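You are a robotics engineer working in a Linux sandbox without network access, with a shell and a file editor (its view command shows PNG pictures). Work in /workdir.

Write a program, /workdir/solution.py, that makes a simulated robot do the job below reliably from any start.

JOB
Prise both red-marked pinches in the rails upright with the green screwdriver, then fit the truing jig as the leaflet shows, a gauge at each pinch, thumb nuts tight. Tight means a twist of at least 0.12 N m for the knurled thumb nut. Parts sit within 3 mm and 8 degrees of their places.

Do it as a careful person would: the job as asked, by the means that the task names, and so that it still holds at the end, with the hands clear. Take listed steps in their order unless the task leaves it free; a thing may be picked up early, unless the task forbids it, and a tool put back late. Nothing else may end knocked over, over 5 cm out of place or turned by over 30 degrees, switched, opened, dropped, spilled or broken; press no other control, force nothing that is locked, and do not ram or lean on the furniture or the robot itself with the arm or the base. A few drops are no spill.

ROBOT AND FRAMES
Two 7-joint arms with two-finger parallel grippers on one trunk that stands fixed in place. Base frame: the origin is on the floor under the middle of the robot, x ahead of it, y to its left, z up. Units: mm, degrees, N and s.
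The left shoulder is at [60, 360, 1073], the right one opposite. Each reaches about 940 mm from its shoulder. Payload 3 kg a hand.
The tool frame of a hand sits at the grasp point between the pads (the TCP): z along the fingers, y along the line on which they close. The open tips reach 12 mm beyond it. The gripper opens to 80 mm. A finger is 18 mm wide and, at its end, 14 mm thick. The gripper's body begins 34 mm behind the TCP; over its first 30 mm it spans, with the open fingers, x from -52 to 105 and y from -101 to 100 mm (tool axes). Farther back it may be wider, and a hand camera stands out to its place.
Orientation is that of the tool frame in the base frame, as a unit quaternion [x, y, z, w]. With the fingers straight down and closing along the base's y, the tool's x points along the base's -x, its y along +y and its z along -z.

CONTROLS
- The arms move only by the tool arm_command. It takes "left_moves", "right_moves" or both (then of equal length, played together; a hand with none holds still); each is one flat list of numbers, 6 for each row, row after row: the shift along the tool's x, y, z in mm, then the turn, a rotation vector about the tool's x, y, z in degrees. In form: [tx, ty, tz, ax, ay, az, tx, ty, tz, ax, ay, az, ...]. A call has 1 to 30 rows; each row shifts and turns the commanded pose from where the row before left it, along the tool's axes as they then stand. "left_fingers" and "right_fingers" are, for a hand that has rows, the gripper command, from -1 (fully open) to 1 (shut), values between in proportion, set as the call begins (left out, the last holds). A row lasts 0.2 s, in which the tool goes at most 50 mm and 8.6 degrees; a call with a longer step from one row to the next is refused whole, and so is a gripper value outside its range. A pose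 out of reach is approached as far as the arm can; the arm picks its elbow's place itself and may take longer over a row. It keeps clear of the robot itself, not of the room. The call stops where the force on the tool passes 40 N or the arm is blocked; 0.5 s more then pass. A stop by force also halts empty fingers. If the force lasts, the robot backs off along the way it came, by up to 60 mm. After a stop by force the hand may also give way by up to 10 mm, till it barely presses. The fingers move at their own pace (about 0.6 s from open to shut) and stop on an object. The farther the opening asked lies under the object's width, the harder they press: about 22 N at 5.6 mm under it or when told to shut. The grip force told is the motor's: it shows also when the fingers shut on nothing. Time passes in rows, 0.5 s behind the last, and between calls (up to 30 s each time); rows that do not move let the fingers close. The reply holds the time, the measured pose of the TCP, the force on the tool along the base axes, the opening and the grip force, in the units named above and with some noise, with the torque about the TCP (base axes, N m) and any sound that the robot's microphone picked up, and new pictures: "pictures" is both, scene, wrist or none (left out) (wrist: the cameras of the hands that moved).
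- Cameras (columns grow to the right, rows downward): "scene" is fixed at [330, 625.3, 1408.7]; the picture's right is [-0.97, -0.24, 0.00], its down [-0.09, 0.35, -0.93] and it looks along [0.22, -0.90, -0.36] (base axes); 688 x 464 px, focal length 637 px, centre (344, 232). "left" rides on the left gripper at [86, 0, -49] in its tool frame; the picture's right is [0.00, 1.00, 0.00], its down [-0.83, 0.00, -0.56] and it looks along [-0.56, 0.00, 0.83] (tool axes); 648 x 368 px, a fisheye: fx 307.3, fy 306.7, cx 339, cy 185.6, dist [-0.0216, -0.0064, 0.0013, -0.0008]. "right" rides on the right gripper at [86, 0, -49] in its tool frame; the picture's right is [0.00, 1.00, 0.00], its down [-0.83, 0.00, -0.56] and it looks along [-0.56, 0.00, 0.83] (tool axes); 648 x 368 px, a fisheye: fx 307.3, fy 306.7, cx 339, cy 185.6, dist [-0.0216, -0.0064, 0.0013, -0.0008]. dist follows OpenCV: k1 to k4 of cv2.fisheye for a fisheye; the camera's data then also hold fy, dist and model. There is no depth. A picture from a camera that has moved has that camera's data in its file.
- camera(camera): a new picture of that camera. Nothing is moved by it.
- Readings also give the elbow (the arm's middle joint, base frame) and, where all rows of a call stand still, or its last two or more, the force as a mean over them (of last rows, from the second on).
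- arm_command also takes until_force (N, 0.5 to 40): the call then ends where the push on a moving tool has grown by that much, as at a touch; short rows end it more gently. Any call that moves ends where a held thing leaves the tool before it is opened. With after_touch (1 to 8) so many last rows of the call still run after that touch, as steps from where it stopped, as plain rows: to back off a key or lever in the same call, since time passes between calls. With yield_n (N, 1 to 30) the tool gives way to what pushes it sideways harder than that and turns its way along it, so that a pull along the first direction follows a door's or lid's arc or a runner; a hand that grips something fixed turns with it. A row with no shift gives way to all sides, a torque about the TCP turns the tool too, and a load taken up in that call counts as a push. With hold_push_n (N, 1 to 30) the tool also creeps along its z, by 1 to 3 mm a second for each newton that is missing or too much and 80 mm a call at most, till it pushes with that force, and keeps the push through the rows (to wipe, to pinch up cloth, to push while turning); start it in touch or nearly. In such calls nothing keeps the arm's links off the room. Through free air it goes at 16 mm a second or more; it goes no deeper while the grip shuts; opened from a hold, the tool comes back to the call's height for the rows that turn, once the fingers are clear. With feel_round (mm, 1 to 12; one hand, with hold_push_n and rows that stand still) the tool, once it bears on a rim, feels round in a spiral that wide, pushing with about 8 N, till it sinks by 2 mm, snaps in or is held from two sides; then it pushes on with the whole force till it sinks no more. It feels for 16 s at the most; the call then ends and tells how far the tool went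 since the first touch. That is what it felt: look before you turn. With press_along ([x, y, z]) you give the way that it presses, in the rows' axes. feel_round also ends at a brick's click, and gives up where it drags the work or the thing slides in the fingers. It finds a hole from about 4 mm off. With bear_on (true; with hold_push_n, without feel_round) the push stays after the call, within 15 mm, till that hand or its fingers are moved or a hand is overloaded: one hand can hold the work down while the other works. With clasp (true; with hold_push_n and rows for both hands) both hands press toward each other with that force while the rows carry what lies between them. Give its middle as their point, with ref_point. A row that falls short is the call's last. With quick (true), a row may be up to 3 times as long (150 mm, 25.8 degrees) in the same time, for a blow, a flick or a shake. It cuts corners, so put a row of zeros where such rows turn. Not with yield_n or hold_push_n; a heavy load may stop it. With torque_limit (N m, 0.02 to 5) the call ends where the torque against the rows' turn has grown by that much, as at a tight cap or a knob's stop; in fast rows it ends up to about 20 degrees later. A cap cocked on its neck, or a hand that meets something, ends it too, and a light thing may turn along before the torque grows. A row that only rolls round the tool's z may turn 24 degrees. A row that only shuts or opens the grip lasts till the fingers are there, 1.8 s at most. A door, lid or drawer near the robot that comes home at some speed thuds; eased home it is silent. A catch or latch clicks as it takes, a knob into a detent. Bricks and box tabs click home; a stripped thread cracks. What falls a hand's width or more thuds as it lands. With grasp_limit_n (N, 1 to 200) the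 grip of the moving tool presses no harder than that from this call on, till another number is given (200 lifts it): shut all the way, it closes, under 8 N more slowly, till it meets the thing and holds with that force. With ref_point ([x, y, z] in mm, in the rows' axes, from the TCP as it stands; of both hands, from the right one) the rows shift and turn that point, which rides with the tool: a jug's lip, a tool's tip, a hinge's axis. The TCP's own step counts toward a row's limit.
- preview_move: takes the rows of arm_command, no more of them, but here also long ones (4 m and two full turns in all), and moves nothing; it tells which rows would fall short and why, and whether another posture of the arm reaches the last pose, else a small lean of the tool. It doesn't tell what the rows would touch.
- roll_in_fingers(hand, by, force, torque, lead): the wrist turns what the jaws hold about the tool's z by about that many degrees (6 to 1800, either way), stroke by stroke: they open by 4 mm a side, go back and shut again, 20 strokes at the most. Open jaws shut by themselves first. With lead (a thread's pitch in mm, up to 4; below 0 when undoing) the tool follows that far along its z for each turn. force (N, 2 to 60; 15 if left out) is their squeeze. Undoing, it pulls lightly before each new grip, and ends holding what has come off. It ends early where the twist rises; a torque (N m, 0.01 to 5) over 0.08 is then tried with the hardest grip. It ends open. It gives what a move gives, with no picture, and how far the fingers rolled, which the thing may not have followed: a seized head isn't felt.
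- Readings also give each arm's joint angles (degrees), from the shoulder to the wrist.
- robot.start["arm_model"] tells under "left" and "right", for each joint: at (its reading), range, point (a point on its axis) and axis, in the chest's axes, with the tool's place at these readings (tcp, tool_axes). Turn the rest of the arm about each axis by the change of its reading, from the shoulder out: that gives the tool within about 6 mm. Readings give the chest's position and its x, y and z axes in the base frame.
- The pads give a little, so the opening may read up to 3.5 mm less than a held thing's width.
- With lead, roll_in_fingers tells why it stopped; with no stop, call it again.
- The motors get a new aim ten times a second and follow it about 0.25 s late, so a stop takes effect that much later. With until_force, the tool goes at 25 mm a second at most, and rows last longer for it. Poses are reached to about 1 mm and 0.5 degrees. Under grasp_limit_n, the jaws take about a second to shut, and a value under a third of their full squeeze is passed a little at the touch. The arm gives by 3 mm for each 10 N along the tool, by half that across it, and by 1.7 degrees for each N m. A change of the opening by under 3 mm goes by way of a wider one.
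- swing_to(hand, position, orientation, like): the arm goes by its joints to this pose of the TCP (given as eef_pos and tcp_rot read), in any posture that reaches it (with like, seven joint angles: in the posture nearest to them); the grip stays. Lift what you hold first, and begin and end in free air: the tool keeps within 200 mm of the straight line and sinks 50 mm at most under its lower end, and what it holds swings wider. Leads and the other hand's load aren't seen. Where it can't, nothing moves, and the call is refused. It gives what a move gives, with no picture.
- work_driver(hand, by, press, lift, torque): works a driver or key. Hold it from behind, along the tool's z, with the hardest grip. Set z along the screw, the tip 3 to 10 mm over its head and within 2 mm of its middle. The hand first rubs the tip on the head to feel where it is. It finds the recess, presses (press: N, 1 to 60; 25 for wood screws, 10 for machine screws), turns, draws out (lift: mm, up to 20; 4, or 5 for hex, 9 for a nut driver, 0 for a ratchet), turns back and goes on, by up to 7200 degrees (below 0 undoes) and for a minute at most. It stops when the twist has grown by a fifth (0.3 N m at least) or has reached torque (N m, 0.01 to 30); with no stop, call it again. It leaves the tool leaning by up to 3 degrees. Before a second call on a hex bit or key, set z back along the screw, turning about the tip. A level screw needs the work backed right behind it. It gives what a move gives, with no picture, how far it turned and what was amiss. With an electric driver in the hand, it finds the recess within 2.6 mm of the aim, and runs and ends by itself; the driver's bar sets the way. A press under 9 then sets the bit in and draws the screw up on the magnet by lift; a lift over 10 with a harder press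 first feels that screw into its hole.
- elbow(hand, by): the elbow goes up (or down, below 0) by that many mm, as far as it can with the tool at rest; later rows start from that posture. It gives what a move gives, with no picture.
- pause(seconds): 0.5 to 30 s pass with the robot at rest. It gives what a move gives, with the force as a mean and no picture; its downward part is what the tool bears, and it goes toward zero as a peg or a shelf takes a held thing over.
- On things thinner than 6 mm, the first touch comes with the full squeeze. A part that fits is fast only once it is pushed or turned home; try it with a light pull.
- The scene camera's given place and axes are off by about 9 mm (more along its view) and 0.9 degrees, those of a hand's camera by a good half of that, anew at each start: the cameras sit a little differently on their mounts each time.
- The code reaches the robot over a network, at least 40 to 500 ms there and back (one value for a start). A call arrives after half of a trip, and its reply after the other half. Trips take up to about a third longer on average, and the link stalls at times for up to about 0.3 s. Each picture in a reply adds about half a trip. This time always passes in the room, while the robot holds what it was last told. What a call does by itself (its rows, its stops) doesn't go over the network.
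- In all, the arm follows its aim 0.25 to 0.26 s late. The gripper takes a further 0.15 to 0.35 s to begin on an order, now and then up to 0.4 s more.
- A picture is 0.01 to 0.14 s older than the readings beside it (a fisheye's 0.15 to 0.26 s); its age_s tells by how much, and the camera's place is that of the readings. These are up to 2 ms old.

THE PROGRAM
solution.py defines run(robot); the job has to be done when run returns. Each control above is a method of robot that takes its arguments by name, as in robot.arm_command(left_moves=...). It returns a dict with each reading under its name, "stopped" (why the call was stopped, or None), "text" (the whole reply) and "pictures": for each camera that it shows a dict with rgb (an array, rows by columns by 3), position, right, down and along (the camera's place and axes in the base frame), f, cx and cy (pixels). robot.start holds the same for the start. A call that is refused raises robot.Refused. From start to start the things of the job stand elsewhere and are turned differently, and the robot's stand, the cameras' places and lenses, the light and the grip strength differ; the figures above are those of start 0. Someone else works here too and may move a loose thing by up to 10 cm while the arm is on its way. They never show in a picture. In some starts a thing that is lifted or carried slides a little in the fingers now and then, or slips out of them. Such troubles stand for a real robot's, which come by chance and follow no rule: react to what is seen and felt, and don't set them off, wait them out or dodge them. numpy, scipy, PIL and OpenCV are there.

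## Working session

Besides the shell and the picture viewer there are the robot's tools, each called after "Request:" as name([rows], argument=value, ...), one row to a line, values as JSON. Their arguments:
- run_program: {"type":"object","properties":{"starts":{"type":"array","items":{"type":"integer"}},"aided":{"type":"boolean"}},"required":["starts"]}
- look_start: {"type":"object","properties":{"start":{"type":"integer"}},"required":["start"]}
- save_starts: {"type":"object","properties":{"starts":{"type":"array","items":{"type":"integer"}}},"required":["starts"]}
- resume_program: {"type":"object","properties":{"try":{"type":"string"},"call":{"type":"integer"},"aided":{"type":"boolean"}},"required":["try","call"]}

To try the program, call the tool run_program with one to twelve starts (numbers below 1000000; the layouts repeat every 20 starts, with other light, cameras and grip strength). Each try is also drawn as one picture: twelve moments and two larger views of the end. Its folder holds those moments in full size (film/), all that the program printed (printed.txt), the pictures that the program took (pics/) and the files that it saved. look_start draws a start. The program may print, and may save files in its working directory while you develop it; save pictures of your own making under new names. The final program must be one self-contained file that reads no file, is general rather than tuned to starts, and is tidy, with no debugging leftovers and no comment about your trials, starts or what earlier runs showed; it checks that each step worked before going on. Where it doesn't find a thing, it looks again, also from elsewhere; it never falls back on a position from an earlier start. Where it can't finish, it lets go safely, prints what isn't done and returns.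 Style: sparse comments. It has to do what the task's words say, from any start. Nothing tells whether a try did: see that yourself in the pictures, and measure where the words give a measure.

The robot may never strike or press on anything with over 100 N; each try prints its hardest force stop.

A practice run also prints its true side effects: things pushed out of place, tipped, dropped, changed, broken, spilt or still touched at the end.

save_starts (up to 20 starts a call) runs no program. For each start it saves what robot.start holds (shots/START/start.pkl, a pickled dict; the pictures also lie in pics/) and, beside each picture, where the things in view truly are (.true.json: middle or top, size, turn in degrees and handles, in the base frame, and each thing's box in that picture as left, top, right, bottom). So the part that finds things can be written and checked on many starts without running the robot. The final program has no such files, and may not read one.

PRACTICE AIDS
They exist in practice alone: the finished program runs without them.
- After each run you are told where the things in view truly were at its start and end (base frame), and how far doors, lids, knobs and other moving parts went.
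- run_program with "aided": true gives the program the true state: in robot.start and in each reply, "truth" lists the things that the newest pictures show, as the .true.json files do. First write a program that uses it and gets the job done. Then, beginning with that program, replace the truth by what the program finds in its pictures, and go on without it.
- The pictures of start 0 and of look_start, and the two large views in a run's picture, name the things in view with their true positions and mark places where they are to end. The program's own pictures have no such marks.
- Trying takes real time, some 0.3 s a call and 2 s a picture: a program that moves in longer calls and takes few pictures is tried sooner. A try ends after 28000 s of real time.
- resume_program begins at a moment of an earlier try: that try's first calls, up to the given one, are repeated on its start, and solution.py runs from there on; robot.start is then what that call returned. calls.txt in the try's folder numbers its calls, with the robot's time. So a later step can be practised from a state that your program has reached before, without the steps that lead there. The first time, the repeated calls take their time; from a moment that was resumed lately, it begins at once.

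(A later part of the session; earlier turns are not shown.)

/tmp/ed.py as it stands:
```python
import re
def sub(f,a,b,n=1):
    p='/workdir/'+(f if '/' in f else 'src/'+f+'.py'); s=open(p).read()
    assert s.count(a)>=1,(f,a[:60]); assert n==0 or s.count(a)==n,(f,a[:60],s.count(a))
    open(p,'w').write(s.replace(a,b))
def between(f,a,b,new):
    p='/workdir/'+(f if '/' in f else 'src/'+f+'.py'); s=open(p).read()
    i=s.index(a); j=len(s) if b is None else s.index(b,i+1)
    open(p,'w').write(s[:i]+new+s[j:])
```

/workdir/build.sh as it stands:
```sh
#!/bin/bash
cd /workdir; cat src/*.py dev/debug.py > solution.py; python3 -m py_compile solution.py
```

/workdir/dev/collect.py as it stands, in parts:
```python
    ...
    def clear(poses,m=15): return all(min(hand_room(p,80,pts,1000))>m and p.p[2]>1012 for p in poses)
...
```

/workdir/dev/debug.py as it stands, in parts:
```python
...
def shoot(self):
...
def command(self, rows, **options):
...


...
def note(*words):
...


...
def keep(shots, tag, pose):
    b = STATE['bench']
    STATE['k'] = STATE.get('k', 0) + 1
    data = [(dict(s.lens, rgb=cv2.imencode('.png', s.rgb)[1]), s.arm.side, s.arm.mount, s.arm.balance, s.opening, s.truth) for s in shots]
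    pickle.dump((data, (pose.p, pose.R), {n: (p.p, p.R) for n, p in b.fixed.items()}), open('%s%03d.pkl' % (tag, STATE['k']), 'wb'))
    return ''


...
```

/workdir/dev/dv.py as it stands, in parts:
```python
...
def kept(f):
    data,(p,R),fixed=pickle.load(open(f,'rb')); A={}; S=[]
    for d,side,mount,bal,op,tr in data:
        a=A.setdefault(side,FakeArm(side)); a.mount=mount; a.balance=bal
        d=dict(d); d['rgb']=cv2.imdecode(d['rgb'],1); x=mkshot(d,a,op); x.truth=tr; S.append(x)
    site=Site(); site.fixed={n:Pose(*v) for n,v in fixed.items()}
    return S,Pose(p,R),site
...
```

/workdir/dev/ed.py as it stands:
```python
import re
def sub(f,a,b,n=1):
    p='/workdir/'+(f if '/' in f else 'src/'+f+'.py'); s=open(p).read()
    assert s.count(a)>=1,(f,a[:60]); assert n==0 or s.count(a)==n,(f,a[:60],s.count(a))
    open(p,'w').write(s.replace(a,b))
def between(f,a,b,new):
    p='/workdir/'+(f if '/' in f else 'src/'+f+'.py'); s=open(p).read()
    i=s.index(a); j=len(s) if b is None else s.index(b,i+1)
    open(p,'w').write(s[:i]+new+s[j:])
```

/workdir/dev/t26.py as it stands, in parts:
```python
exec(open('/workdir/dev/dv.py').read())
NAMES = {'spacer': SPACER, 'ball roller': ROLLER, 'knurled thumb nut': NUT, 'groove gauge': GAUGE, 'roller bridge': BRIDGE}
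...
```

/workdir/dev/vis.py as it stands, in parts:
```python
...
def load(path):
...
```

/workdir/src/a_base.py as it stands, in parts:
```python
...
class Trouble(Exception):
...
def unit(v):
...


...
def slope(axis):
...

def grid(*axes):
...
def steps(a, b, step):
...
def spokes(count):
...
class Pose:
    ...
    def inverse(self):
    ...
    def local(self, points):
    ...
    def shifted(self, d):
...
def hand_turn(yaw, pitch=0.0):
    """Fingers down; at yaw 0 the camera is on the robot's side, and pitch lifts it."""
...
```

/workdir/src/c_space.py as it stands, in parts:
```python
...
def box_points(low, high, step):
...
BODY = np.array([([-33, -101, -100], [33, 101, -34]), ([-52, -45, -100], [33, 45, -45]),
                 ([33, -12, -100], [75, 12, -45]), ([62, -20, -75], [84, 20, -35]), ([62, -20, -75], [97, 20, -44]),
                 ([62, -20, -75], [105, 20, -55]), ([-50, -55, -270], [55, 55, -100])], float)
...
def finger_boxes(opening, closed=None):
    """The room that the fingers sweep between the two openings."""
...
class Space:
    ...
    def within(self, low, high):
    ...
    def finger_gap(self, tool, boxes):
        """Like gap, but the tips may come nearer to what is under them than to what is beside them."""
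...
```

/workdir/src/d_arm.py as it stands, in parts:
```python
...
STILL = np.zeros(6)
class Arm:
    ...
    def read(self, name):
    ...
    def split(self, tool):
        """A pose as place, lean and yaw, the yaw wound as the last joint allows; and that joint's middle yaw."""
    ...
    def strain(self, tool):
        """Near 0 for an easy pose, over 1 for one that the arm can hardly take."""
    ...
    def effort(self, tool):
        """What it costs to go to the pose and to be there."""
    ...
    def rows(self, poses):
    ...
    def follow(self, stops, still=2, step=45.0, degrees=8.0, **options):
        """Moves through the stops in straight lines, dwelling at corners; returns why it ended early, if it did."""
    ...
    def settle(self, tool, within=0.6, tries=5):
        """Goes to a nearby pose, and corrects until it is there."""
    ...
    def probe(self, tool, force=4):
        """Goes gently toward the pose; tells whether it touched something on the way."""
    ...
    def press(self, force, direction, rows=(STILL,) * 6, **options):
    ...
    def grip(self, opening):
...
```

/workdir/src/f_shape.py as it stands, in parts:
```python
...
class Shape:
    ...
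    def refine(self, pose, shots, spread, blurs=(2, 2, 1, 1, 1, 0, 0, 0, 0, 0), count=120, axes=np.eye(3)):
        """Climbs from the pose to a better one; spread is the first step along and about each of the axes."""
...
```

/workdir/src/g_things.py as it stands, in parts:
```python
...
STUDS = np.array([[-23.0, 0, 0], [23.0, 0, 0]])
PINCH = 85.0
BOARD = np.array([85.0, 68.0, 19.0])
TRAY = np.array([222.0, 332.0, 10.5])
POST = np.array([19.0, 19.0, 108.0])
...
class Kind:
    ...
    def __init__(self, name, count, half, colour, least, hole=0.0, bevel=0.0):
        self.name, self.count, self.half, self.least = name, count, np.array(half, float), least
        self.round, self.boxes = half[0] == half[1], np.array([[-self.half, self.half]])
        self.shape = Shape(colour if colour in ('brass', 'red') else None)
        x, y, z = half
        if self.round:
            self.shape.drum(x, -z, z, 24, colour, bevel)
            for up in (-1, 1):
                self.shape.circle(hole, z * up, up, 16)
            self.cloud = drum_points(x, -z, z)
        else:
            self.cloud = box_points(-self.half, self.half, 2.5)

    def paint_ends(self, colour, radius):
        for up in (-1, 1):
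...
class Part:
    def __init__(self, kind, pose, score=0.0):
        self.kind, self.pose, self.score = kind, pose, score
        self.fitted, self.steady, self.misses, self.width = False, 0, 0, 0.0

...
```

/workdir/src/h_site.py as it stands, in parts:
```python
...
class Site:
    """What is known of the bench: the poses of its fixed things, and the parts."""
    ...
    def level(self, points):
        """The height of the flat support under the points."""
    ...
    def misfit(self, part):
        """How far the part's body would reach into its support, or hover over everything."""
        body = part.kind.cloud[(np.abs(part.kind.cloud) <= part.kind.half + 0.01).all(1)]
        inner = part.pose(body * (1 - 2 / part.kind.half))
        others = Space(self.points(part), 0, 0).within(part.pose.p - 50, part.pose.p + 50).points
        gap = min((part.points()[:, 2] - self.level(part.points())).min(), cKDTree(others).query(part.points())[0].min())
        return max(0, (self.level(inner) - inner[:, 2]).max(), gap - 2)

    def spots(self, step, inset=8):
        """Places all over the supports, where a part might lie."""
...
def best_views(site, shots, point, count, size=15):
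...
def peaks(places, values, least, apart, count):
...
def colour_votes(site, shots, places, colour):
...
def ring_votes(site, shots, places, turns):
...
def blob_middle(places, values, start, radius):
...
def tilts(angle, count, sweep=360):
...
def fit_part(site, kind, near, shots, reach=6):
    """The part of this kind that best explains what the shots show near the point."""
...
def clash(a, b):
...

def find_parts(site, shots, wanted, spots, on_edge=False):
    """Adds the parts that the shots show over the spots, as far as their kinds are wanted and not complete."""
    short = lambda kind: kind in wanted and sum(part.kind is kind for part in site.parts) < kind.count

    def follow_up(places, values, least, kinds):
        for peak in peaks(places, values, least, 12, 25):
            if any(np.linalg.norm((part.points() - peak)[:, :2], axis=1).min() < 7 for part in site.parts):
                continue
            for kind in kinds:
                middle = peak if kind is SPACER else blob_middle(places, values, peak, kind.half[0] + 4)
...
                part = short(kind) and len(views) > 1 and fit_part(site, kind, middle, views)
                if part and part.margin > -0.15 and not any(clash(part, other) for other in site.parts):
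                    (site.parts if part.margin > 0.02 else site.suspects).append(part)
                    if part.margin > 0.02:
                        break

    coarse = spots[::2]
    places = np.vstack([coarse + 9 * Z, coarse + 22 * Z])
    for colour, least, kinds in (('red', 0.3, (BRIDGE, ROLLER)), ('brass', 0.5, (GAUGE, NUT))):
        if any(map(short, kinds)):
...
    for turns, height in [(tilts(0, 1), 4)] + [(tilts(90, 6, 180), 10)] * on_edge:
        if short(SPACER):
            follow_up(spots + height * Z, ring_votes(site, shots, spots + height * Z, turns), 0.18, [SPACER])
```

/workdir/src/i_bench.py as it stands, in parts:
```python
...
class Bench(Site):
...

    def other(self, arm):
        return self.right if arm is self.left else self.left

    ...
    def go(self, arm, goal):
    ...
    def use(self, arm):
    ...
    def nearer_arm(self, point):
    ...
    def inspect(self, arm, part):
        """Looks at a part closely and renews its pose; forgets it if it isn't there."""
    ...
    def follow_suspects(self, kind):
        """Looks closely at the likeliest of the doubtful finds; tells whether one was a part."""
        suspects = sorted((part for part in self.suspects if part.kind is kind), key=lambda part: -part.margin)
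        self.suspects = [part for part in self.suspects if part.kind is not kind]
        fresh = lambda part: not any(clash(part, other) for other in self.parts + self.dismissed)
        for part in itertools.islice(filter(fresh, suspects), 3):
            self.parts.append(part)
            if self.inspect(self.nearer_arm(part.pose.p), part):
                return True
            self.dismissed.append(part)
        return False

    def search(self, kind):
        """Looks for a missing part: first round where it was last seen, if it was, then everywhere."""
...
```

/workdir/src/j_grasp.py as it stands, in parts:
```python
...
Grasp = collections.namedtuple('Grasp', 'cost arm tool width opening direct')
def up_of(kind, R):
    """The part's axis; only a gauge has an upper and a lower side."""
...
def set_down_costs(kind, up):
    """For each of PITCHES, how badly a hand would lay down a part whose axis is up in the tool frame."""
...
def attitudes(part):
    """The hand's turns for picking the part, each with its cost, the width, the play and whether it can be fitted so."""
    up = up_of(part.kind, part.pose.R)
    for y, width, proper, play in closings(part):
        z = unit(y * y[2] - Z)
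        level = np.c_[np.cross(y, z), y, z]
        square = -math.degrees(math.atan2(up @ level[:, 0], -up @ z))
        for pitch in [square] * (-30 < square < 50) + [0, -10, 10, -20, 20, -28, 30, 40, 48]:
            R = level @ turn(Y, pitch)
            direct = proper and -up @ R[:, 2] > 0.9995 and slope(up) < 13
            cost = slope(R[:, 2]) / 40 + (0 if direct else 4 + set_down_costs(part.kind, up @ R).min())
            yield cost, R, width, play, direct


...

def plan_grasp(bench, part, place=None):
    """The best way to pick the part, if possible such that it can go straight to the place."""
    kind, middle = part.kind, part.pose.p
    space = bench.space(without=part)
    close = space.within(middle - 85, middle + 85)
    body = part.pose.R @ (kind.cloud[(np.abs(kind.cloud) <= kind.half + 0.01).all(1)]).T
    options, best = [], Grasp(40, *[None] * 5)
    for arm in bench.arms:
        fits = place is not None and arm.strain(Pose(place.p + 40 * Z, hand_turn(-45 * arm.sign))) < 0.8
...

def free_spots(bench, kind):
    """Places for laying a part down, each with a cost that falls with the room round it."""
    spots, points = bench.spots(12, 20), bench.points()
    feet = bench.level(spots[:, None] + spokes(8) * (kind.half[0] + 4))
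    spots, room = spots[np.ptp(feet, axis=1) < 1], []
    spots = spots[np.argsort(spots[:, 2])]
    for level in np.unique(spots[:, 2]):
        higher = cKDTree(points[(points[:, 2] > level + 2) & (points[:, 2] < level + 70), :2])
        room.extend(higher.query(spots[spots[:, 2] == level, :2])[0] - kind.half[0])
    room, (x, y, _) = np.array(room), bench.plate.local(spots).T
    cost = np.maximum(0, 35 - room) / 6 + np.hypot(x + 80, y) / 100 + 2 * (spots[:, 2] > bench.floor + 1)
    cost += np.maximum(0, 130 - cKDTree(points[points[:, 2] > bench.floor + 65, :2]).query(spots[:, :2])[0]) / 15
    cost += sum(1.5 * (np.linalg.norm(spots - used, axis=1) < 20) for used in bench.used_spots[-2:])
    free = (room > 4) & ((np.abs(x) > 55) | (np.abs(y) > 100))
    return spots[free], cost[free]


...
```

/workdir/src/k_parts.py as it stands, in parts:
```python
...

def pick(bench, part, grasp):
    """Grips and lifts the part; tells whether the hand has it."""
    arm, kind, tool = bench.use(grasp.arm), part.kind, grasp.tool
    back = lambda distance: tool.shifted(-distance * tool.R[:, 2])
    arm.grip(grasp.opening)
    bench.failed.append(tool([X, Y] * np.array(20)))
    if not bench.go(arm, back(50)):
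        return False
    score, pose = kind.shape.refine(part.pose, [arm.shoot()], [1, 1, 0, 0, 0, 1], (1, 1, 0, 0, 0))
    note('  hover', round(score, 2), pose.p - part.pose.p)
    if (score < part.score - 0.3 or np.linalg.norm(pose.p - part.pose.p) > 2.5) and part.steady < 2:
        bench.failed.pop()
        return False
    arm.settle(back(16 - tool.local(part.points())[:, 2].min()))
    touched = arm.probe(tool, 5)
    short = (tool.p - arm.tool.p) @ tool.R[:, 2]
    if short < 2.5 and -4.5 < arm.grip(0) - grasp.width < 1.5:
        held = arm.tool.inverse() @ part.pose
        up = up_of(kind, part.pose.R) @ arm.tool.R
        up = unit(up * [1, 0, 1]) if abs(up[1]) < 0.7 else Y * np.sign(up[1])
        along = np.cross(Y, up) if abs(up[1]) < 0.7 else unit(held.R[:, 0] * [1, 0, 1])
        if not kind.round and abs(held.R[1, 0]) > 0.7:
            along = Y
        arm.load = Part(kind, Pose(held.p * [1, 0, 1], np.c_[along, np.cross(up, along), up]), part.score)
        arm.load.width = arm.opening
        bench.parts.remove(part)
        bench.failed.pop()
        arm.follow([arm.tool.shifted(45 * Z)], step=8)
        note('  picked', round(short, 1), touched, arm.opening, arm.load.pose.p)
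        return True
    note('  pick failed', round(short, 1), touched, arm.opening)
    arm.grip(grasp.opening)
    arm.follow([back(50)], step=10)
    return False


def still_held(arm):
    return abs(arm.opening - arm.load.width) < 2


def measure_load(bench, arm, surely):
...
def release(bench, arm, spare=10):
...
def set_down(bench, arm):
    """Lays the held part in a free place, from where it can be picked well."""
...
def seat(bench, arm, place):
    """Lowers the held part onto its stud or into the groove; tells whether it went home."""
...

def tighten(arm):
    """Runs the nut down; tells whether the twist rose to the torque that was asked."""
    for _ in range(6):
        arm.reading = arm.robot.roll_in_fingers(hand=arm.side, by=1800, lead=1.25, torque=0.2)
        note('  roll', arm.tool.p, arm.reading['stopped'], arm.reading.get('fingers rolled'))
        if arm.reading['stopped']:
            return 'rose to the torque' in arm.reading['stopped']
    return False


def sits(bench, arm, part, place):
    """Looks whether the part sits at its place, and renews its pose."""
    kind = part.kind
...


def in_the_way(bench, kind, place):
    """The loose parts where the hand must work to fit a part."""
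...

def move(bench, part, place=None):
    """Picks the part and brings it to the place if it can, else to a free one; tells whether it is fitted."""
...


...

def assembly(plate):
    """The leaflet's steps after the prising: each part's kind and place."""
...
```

```bash
cd /workdir; cat > /tmp/e3.py <<'E'
exec(open('/workdir/dev/ed.py').read())
between('h_site','def find_parts',None,'''def find_parts(site, shots, wanted, spots, on_edge=False):
    """Adds the parts that the shots show over the spots, as far as their kinds are wanted and not complete."""
    short = lambda kind: kind in wanted and sum(part.kind is kind for part in site.parts) < kind.count

    def follow_up(places, values, least, kinds, sure=0.02):
        for peak in peaks(places, values, least, 12, 25):
            if any(np.linalg.norm((part.points() - peak)[:, :2], axis=1).min() < 7 for part in site.parts):
                continue
            for kind in kinds:
                middle = peak if kind is SPACER else blob_middle(places, values, peak, kind.half[0] + 4)
                views = best_views(site, shots, middle, 3, kind.half[0])
                part = short(kind) and len(views) > 1 and fit_part(site, kind, middle, views)
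                if part and part.margin > -0.15 and not any(clash(part, other) for other in site.parts):
                    (site.parts if part.margin > sure else site.suspects).append(part)
                    if part.margin > sure:
                        break

    places = np.vstack([spots[::2] + 9 * Z, spots[::2] + 22 * Z])
    for colour, least, kinds in (('red', 0.3, (BRIDGE, ROLLER)), ('brass', 0.5, (GAUGE, NUT))):
        if any(map(short, kinds)):
            follow_up(places, colour_votes(site, shots, places, colour), least, kinds)
    if short(SPACER):
        follow_up(spots + 4 * Z, ring_votes(site, shots, spots + 4 * Z, tilts(0, 1)), 0.18, [SPACER])
    if short(SPACER) and on_edge:
        follow_up(spots + 10 * Z, ring_votes(site, shots, spots + 10 * Z, tilts(90, 6, 180)), 0.22, [SPACER], 0.15)
''')
sub('i_bench','filter(fresh, suspects), 3)','filter(fresh, suspects), 4)')
sub('h_site','''        body = part.kind.cloud[(np.abs(part.kind.cloud) <= part.kind.half + 0.01).all(1)]
        inner = part.pose(body * (1 - 2 / part.kind.half))
''','''        inner = part.pose(part.kind.body * (1 - 2 / part.kind.half))
''')
sub('g_things','''            self.cloud = box_points(-self.half, self.half, 2.5)
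''','''            self.cloud = box_points(-self.half, self.half, 2.5)
        self.body = self.cloud
''')
between('j_grasp','def plan_grasp','def free_spots','''def finger_places(bench, close, part, R, width, play, centred):
    """Where the fingers fit round the part at this turn of the hand: cost, pose and opening, the best first."""
    deepest = np.clip(14.2 - (part.kind.body @ part.pose.R.T @ R[:, 2]).max(), 5, 9.5)
    places = []
    for aside in (0, 0.5, -0.5, 1, -1):
        for depth, spare in grid([11.5, *np.arange(deepest, 11.4)], [6, 12]):
            tool, opening = Pose(part.pose.p - R @ [aside * play, 0, depth], R), min(80, width + spare)
            gap = close.finger_gap(tool, finger_boxes(opening, width))
            if gap > 0.6:
                cost = 1.5 * abs(aside) + 0.5 * (depth - deepest) + 1.5 * max(0, depth - 9.5) + 1.5 * max(0, 4 - gap)
                cost += 1.5 * (spare < 12) + 4 * (centred and aside != 0) + 4 * bench.failures(tool)
                places.append((cost, tool, opening))
            elif spare == 6:
                break
        if places and min(place[0] for place in places) < 0.75:
            break
    return sorted(places, key=lambda place: place[0])


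def plan_grasp(bench, part, place=None):
    """The best way to pick the part, if possible such that it can go straight to the place."""
    middle, centred = part.pose.p, part.kind is NUT
    space = bench.space(without=part)
    close = space.within(middle - 50 - part.kind.half[0], middle + 50 + part.kind.half[0])
    options, best = [], Grasp(30, *[None] * 5)
    for arm in bench.arms:
        reaches = place is not None and arm.strain(Pose(place.p + 40 * Z, hand_turn(-45 * arm.sign))) < 0.8
        for cost, R, width, play, direct in attitudes(part):
            tool = Pose(middle - 8 * R[:, 2], R)
            if arm.strain(tool) < 0.95:
                options.append((cost + arm.effort(tool) + 4 * (direct and not reaches), arm, R, width, play, direct and reaches))
    for cost, arm, R, width, play, direct in sorted(options, key=lambda option: option[0]):
        if cost > best.cost:
            break
        for extra, tool, opening in finger_places(bench, close, part, R, width, play, centred and direct)[:2]:
            room = cost + extra < best.cost and space.gap(tool, BODY, 12)
            total = cost + extra + (12 - room) / 5
            if room > 3 and total < best.cost and arm.gap(space, tool.shifted(-42 * R[:, 2]), 6, opening) >= 6:
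                best = Grasp(total, arm, tool, width, opening, direct and not (centred and abs(tool.local(middle)[0]) > 1))
    return best if best.arm else None


def slides(bench, part):
    """The shifts along which the part can be drawn over its support, those that end with most room first."""
    P, middle = part.points(), part.pose.p
    points = bench.space(without=part).within(middle - 250, middle + 250).points
    base = bench.level(middle)
    low = cKDTree(points[(points[:, 2] > base + 2.5) & (points[:, 2] < P[:, 2].max()), :2].tolist() + [[0, 0]])
    tall = cKDTree(points[points[:, 2] > base + 50, :2].tolist() + [[0, 0]])
    outline = cv2.convexHull(np.float32(P[:, :2]))[:, 0]
    outline = np.vstack(np.linspace(outline, np.roll(outline, 1, 0), 8))
    room = lambda shift: low.query(outline + shift[:2])[0].min()
    least, options = min(2.0, room(np.zeros(3)) - 0.3), []
    for direction in spokes(36):
        for length in range(3, 85, 3):
            shift = length * direction
            if room(shift) < least or length > 12 and room(shift) < 1.2 or bench.level(middle + shift) != base:
                break
            if length > 15 and length % 12 == 0:
                ends = np.sort(low.query(middle[:2] + shift[:2] + spokes(12)[:, :2] * (part.kind.half[0] + 10))[0].reshape(2, 6).min(0))
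                gain = min(room(shift), 25) + min(ends[-1], 15) + min(tall.query((middle + shift)[:2])[0], 130) / 8
                options.append((length / 12 - gain + 12 * bench.visits(middle + shift), shift))
    return [shift for _, shift in sorted(options, key=lambda option: option[0])]


def plan_drag(bench, part):
    """An arm, the pose of its shut fingertips on top of the part, and the shift that draws the part into the open."""
    space, P = bench.space(without=part), part.points()
    close, tips = space.within(part.pose.p - 150, part.pose.p + 150), finger_boxes(0)
    top = P[P[:, 2] > P[:, 2].max() - 1].mean(0)
    touches = []
    for arm, (yaw, pitch) in itertools.product(bench.arms, grid(range(0, 360, 15), [0, 15, -15, 30])):
        R = hand_turn(yaw, pitch)
        for offset in np.vstack([[0, 0, 0], 5 * spokes(8)]):
            tool = Pose(top + offset - R @ [9 * np.sign(R[2, 0] * -1) * (pitch != 0), 0, 12], R)
            if arm.strain(tool) < 0.9:
                cost = arm.effort(tool) + abs(pitch) / 10 + offset.any() + 4 * bench.failures(tool)
                touches.append((cost, arm, tool))
    touches = (touch for touch in sorted(touches, key=lambda touch: touch[0]) if close.gap(touch[2], tips, 2) > 1.5)
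    touches = list(itertools.islice((touch for touch in touches if touch[1].gap(space, touch[2], 2, 0) > 1.5), 25))
    for shift in slides(bench, part)[:25]:
        for _, arm, tool in touches:
            if all(close.gap(tool.shifted(shift * t), tips, 2) > 1 for t in steps(1, 0, 0.15)) and arm.gap(space, tool.shifted(shift), 2, 0) > 1:
                return arm, tool, shift
    return None


''')
sub('j_grasp','''    cost += sum(1.5 * (np.linalg.norm(spots - used, axis=1) < 20) for used in bench.used_spots[-2:])
''','''    cost += 1.5 * bench.visits(spots)
''')
sub('j_grasp','''            cost = slope(R[:, 2]) / 40 + (0 if direct else 4 + set_down_costs(part.kind, up @ R).min())
''','''            cost = slope(R[:, 2]) / 40 + (0 if direct else 4 + set_down_costs(part.kind, up @ R).min()) + 3 * (width > 60)
''')
sub('i_bench','''    def other(self, arm):''','''    def failures(self, tool):
        """How often the hand has failed at about this pose."""
        return sum(np.linalg.norm(tool([20 * X, 20 * Y]) - past([20 * X, 20 * Y])) < 8 for past in self.failed)

    def visits(self, spots):
        """How often a part has lately been laid down near the spots."""
        return sum(np.linalg.norm((spots - used)[..., :2], axis=-1) < 20 for used in self.used_spots[-3:])

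    def other(self, arm):''')
between('k_parts','def pick','def still_held','''def pick(bench, part, grasp):
    """Grips and lifts the part; tells whether the hand has it."""
    arm, kind, tool = bench.use(grasp.arm), part.kind, grasp.tool
    back = lambda distance: tool.shifted(-distance * tool.R[:, 2])
    arm.grip(grasp.opening)
    if bench.go(arm, back(50)):
        score, pose = kind.shape.refine(part.pose, [arm.shoot()], [1, 1, 0, 0, 0, 1], (1, 1, 0, 0, 0))
        note('  hover', round(score, 2), pose.p - part.pose.p)
        if (score < part.score - 0.3 or np.linalg.norm(pose.p - part.pose.p) > 2.5) and part.steady < 2:
            return False
        arm.settle(back(16 - tool.local(part.points())[:, 2].min()))
        arm.probe(tool, 5)
        short = (tool.p - arm.tool.p) @ tool.R[:, 2]
        if short < 2.5 and -4.5 < arm.grip(0) - grasp.width < 1.5:
            arm.load = Part(kind, gripped_pose(part, arm.tool), part.score)
            arm.load.width = arm.opening
            bench.parts.remove(part)
            if part.threaded:
                unscrew(arm)
            arm.follow([arm.tool.shifted(45 * Z)], step=8)
            note('  picked', round(short, 1), arm.opening, arm.load.pose.p)
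            return True
        note('  pick failed', round(short, 1), arm.opening)
        arm.grip(grasp.opening)
        arm.follow([back(50)], step=10)
    bench.failed.append(tool)
    return False


def gripped_pose(part, tool):
    """The part's pose in the tool frame, once the pads have squared it."""
    held, up = tool.inverse() @ part.pose, up_of(part.kind, part.pose.R) @ tool.R
    if abs(up[1]) > 0.7:
        up, along = Y * np.sign(up[1]), unit(held.R[:, 0] * [1, 0, 1] + 1e-6 * X)
    else:
        up = unit(up * [1, 0, 1])
        along = Y if not part.kind.round and abs(held.R[1, 0]) > 0.7 else np.cross(Y, up)
    return Pose(held.p * [1, 0, 1], np.c_[along, np.cross(up, along), up])


def drag(bench, part):
    """Draws a part that the fingers can't get round into the open, under their tips; tells whether there was a way."""
    plan = plan_drag(bench, part)
    note('  drag', plan and (plan[0].side, plan[0].split(plan[1])[0][3:], plan[1].p - part.pose.p, plan[2]))
    if plan:
        arm, tool, shift = plan
        bench.use(arm).grip(0)
        bench.failed.append(tool)
        if bench.go(arm, tool.shifted(35 * Z)):
            arm.settle(tool.shifted(6 * Z))
            if arm.probe(tool.shifted(-4 * Z), 3):
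                arm.press(6, -Z, [STILL] * 3 + arm.rows(arm.between(arm.tool, arm.tool.shifted(shift), 3)[:24]) + [STILL] * 3)
                note('  dragged', arm.tool.p - tool.p, arm.read('contact_force'), arm.reading['stopped'])
                part.pose = part.pose.shifted((arm.tool.p - tool.p) * [1, 1, 0])
                part.steady = part.misses = 0
                bench.used_spots.append(part.pose.p)
            arm.follow([arm.tool.shifted(35 * Z)], step=8)
        arm.grip(50)
    return bool(plan)


''')
between('k_parts','def tighten','def sits','''def twist(arm):
    """Turns the nut a little further with the hardest grip, and gives the torque that this took."""
    tool, torque = arm.tool, 0.0
    arm.grip(0)
    before = arm.read('wrist_torque')[2]
    for _ in range(4):
        arm.command([np.r_[0, 0, 0, 0, 0, 1]] * 4 + [STILL] * 3)
        torque = max(torque, arm.read('wrist_torque')[2] - before)
        note('  twist', round(before, 2), round(arm.read('wrist_torque')[2], 2), arm.read('finger_force'))
        if torque > TIGHT:
            break
    arm.grip(34)
    arm.follow([tool])
    return torque


def tighten(arm, place):
    """Runs the nut down; tells whether it came tight."""
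    for _ in range(9):
        before = arm.held.p[2]
        arm.reading = arm.robot.roll_in_fingers(hand=arm.side, by=1800, lead=PITCH, torque=TIGHT, force=22)
        note('  roll', arm.held.p - place.p, arm.reading['stopped'], arm.reading.get('fingers rolled'))
        if (arm.reading['stopped'] or before - arm.held.p[2] < 0.6) and twist(arm) > 0.8 * TIGHT:
            return True
    return False


def unscrew(arm):
    for _ in range(5):
        arm.reading = arm.robot.roll_in_fingers(hand=arm.side, by=-1800, lead=-PITCH, force=30)
        note('  unscrew', arm.held.p, arm.opening, arm.reading['stopped'])
        if still_held(arm):
            return
    arm.grip(0)


''')
sub('g_things','PINCH = 85.0\n','PINCH = 85.0\nPITCH, TIGHT = 1.25, 0.2\n')
sub('g_things','self.fitted, self.steady, self.misses, self.width = False, 0, 0, 0.0','self.fitted = self.threaded = False\n        self.steady = self.misses = self.width = 0')
between('k_parts','def move','def assembly','''def make_room(bench, part):
    """Draws a part into the open, or takes away a neighbour that hems it in."""
    distance = lambda other: np.linalg.norm(other.pose.p - part.pose.p)
    neighbours = sorted((p for p in bench.parts if p is not part and not p.fitted and distance(p) < 60), key=distance)
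    if not drag(bench, part):
        for neighbour in neighbours:
            if plan_grasp(bench, neighbour):
                return move(bench, neighbour)
        bench.failed.clear()


def move(bench, part, place=None):
    """Picks the part and brings it to the place if it can, else to a free one; tells whether it is fitted."""
    if not bench.inspect(bench.nearer_arm(part.pose.p), part):
        return False
    grasp = plan_grasp(bench, part, place)
    if not grasp or part.misses > 3 and not part.threaded:
        note('  no grasp', keep([], 'site', part.pose))
        make_room(bench, part)
        return False
    note('  grasp', grasp.arm.side, round(grasp.cost, 1), grasp.arm.split(grasp.tool)[0][3:], grasp.tool.local(part.pose.p), grasp.opening, grasp.direct)
    arm = grasp.arm
    if not pick(bench, part, grasp):
        part.misses += 1
        return False
    if not (grasp.direct and still_held(arm) and seat(bench, arm, place)):
        set_down(bench, arm)
        return False
    tight = part.kind is not NUT or tighten(arm, place)
    part = release(bench, arm, 0 if part.kind is NUT else 10)
    part.threaded = part.kind is NUT
    part.fitted = sits(bench, arm, part, place) and tight
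    return part.fitted


def fit(bench, kind, place):
    for _ in range(20):
        blockers = sorted(in_the_way(bench, kind, place), key=lambda part: part.kind is kind)
        loose = [part for part in bench.parts if part.kind is kind and not part.fitted]
        if len(blockers) > 1 or blockers and blockers[0].kind is not kind:
            move(bench, blockers[0])
        elif not loose:
            bench.search(kind)
        elif move(bench, min(blockers or loose, key=lambda part: np.linalg.norm(part.pose.p - place.p)), place):
            return
    raise Trouble('a %s could not be fitted' % kind.name)


''')
sub('dev/debug.py',"{n: (p.p, p.R) for n, p in b.fixed.items()}), open","dict({n: (p.p, p.R) for n, p in b.fixed.items()}, parts=[(p.kind.name, p.pose.p, p.pose.R, p.fitted) for p in b.parts])), open")
sub('dev/dv.py',"site=Site(); site.fixed","site=Site(); site.listed=fixed.pop('parts',[]); site.fixed")
E
python3 /tmp/e3.py && ./build.sh; python3 - <<'E'
import json
T=json.load(open('/workdir/shots/0/pics/000_scene.true.json')); T=T if isinstance(T,list) else T
print(str(T)[:700])
E
cat dev/t8.py | head -20; cat dev/layouts.py | head -20
```

```text
{'time_s': 0.0, 'things': [{'name': 'groove gauge', 'centre': [630.0, -203.0, 979.0], 'size': [40.0, 16.0, 27.0], 'yaw': -90.0, 'tilt': 0, 'foot_top_z': [966.0, 993.0], 'box': [272, 273, 291, 293]}, {'name': 'groove gauge', 'centre': [630.0, -273.0, 979.0], 'size': [40.0, 16.0, 27.0], 'yaw': -90.0, 'tilt': 0, 'foot_top_z': [966.0, 993.0], 'box': [287, 256, 304, 274]}, {'name': 'spacer', 'centre': [507.0, -335.0, 964.0], 'size': [20.0, 20.0, 8.0], 'yaw': -8.0, 'tilt': 0, 'foot_top_z': [960.0, 968.0], 'box': [372, 266, 384, 271]}, {'name': 'spacer', 'centre': [622.0, -327.0, 964.0], 'size': [20.0, 20.0, 8.0], 'yaw':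 -18.0, 'tilt': 0, 'foot_top_z': [960.0, 968.0]}, {'name': 'ball roller', 'cent
from layouts import *
ab={'spacer':'S','ball roller':'R','groove gauge':'G','knurled thumb nut':'N','roller bridge':'B'}
for s in range(20):
    p=plate(s); T=truth(s); b=[t for t in T if 'board' in t['name']][0]
    print(s,p.astype(int),'bd',(np.array(b['centre'][:2])-p).astype(int),int(b['yaw']+90),' '.join('%s(%d,%d,%d%s%s)'%(ab[t['name']],t['centre'][0]-p[0],t['centre'][1]-p[1],t['centre'][2]-960,' t%d'%t['tilt'] if t['tilt'] else '',' y%d'%t['yaw'] if ab[t['name']] in 'GB' else '') for t in sorted(T,key=lambda t:t['name']) if t['name'] in ab))
import json,pickle,numpy as np
def truth(s):
    th={}
    for c in ('scene','left','right'):
        for t in json.load(open(f'/workdir/shots/{s%20}/pics/000_{c}.true.json'))['things']:
            th[(t['name'],tuple(t['centre']))]=t
    return list(th.values())
def plate(s):
    t=[t for t in truth(s) if 'screwdriver' in t['name']][0]
    return np.array(t['centre'][:2])-[30,225]
if __name__=='__main__':
    import collections
    D=collections.defaultdict(list)
    for s in range(20):
        p=plate(s); T=truth(s)
        print(s,p,len([t for t in T if t['name'] in('spacer','ball roller','groove gauge','knurled thumb nut','roller bridge')]),end=' | ')
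        for t in T:
            if 'size' in t: D[t['name']].append(list(np.array(t['centre'][:2])-p)+[t['centre'][2],t['yaw']])
    print()
    for k,v in D.items(): print(k,np.min(v,0),np.max(v,0))
```

```bash
cd /workdir; ls; wc -l src/*.py dev/debug.py; cat build.sh
```

```text
__pycache__
build.sh
data
dev
pics
runs
shots
solution.py
src
start0
truth_tab.py
v
   91 src/a_base.py
  100 src/b_shot.py
   61 src/c_space.py
  164 src/d_arm.py
   86 src/e_cal.py
  108 src/f_shape.py
  171 src/g_things.py
  203 src/h_site.py
  224 src/i_bench.py
  178 src/j_grasp.py
  260 src/k_parts.py
  137 src/l_driver.py
   13 src/z_run.py
   79 dev/debug.py
 1875 total
#!/bin/bash
cd /workdir; cat src/*.py dev/debug.py > solution.py; python3 -m py_compile solution.py
```

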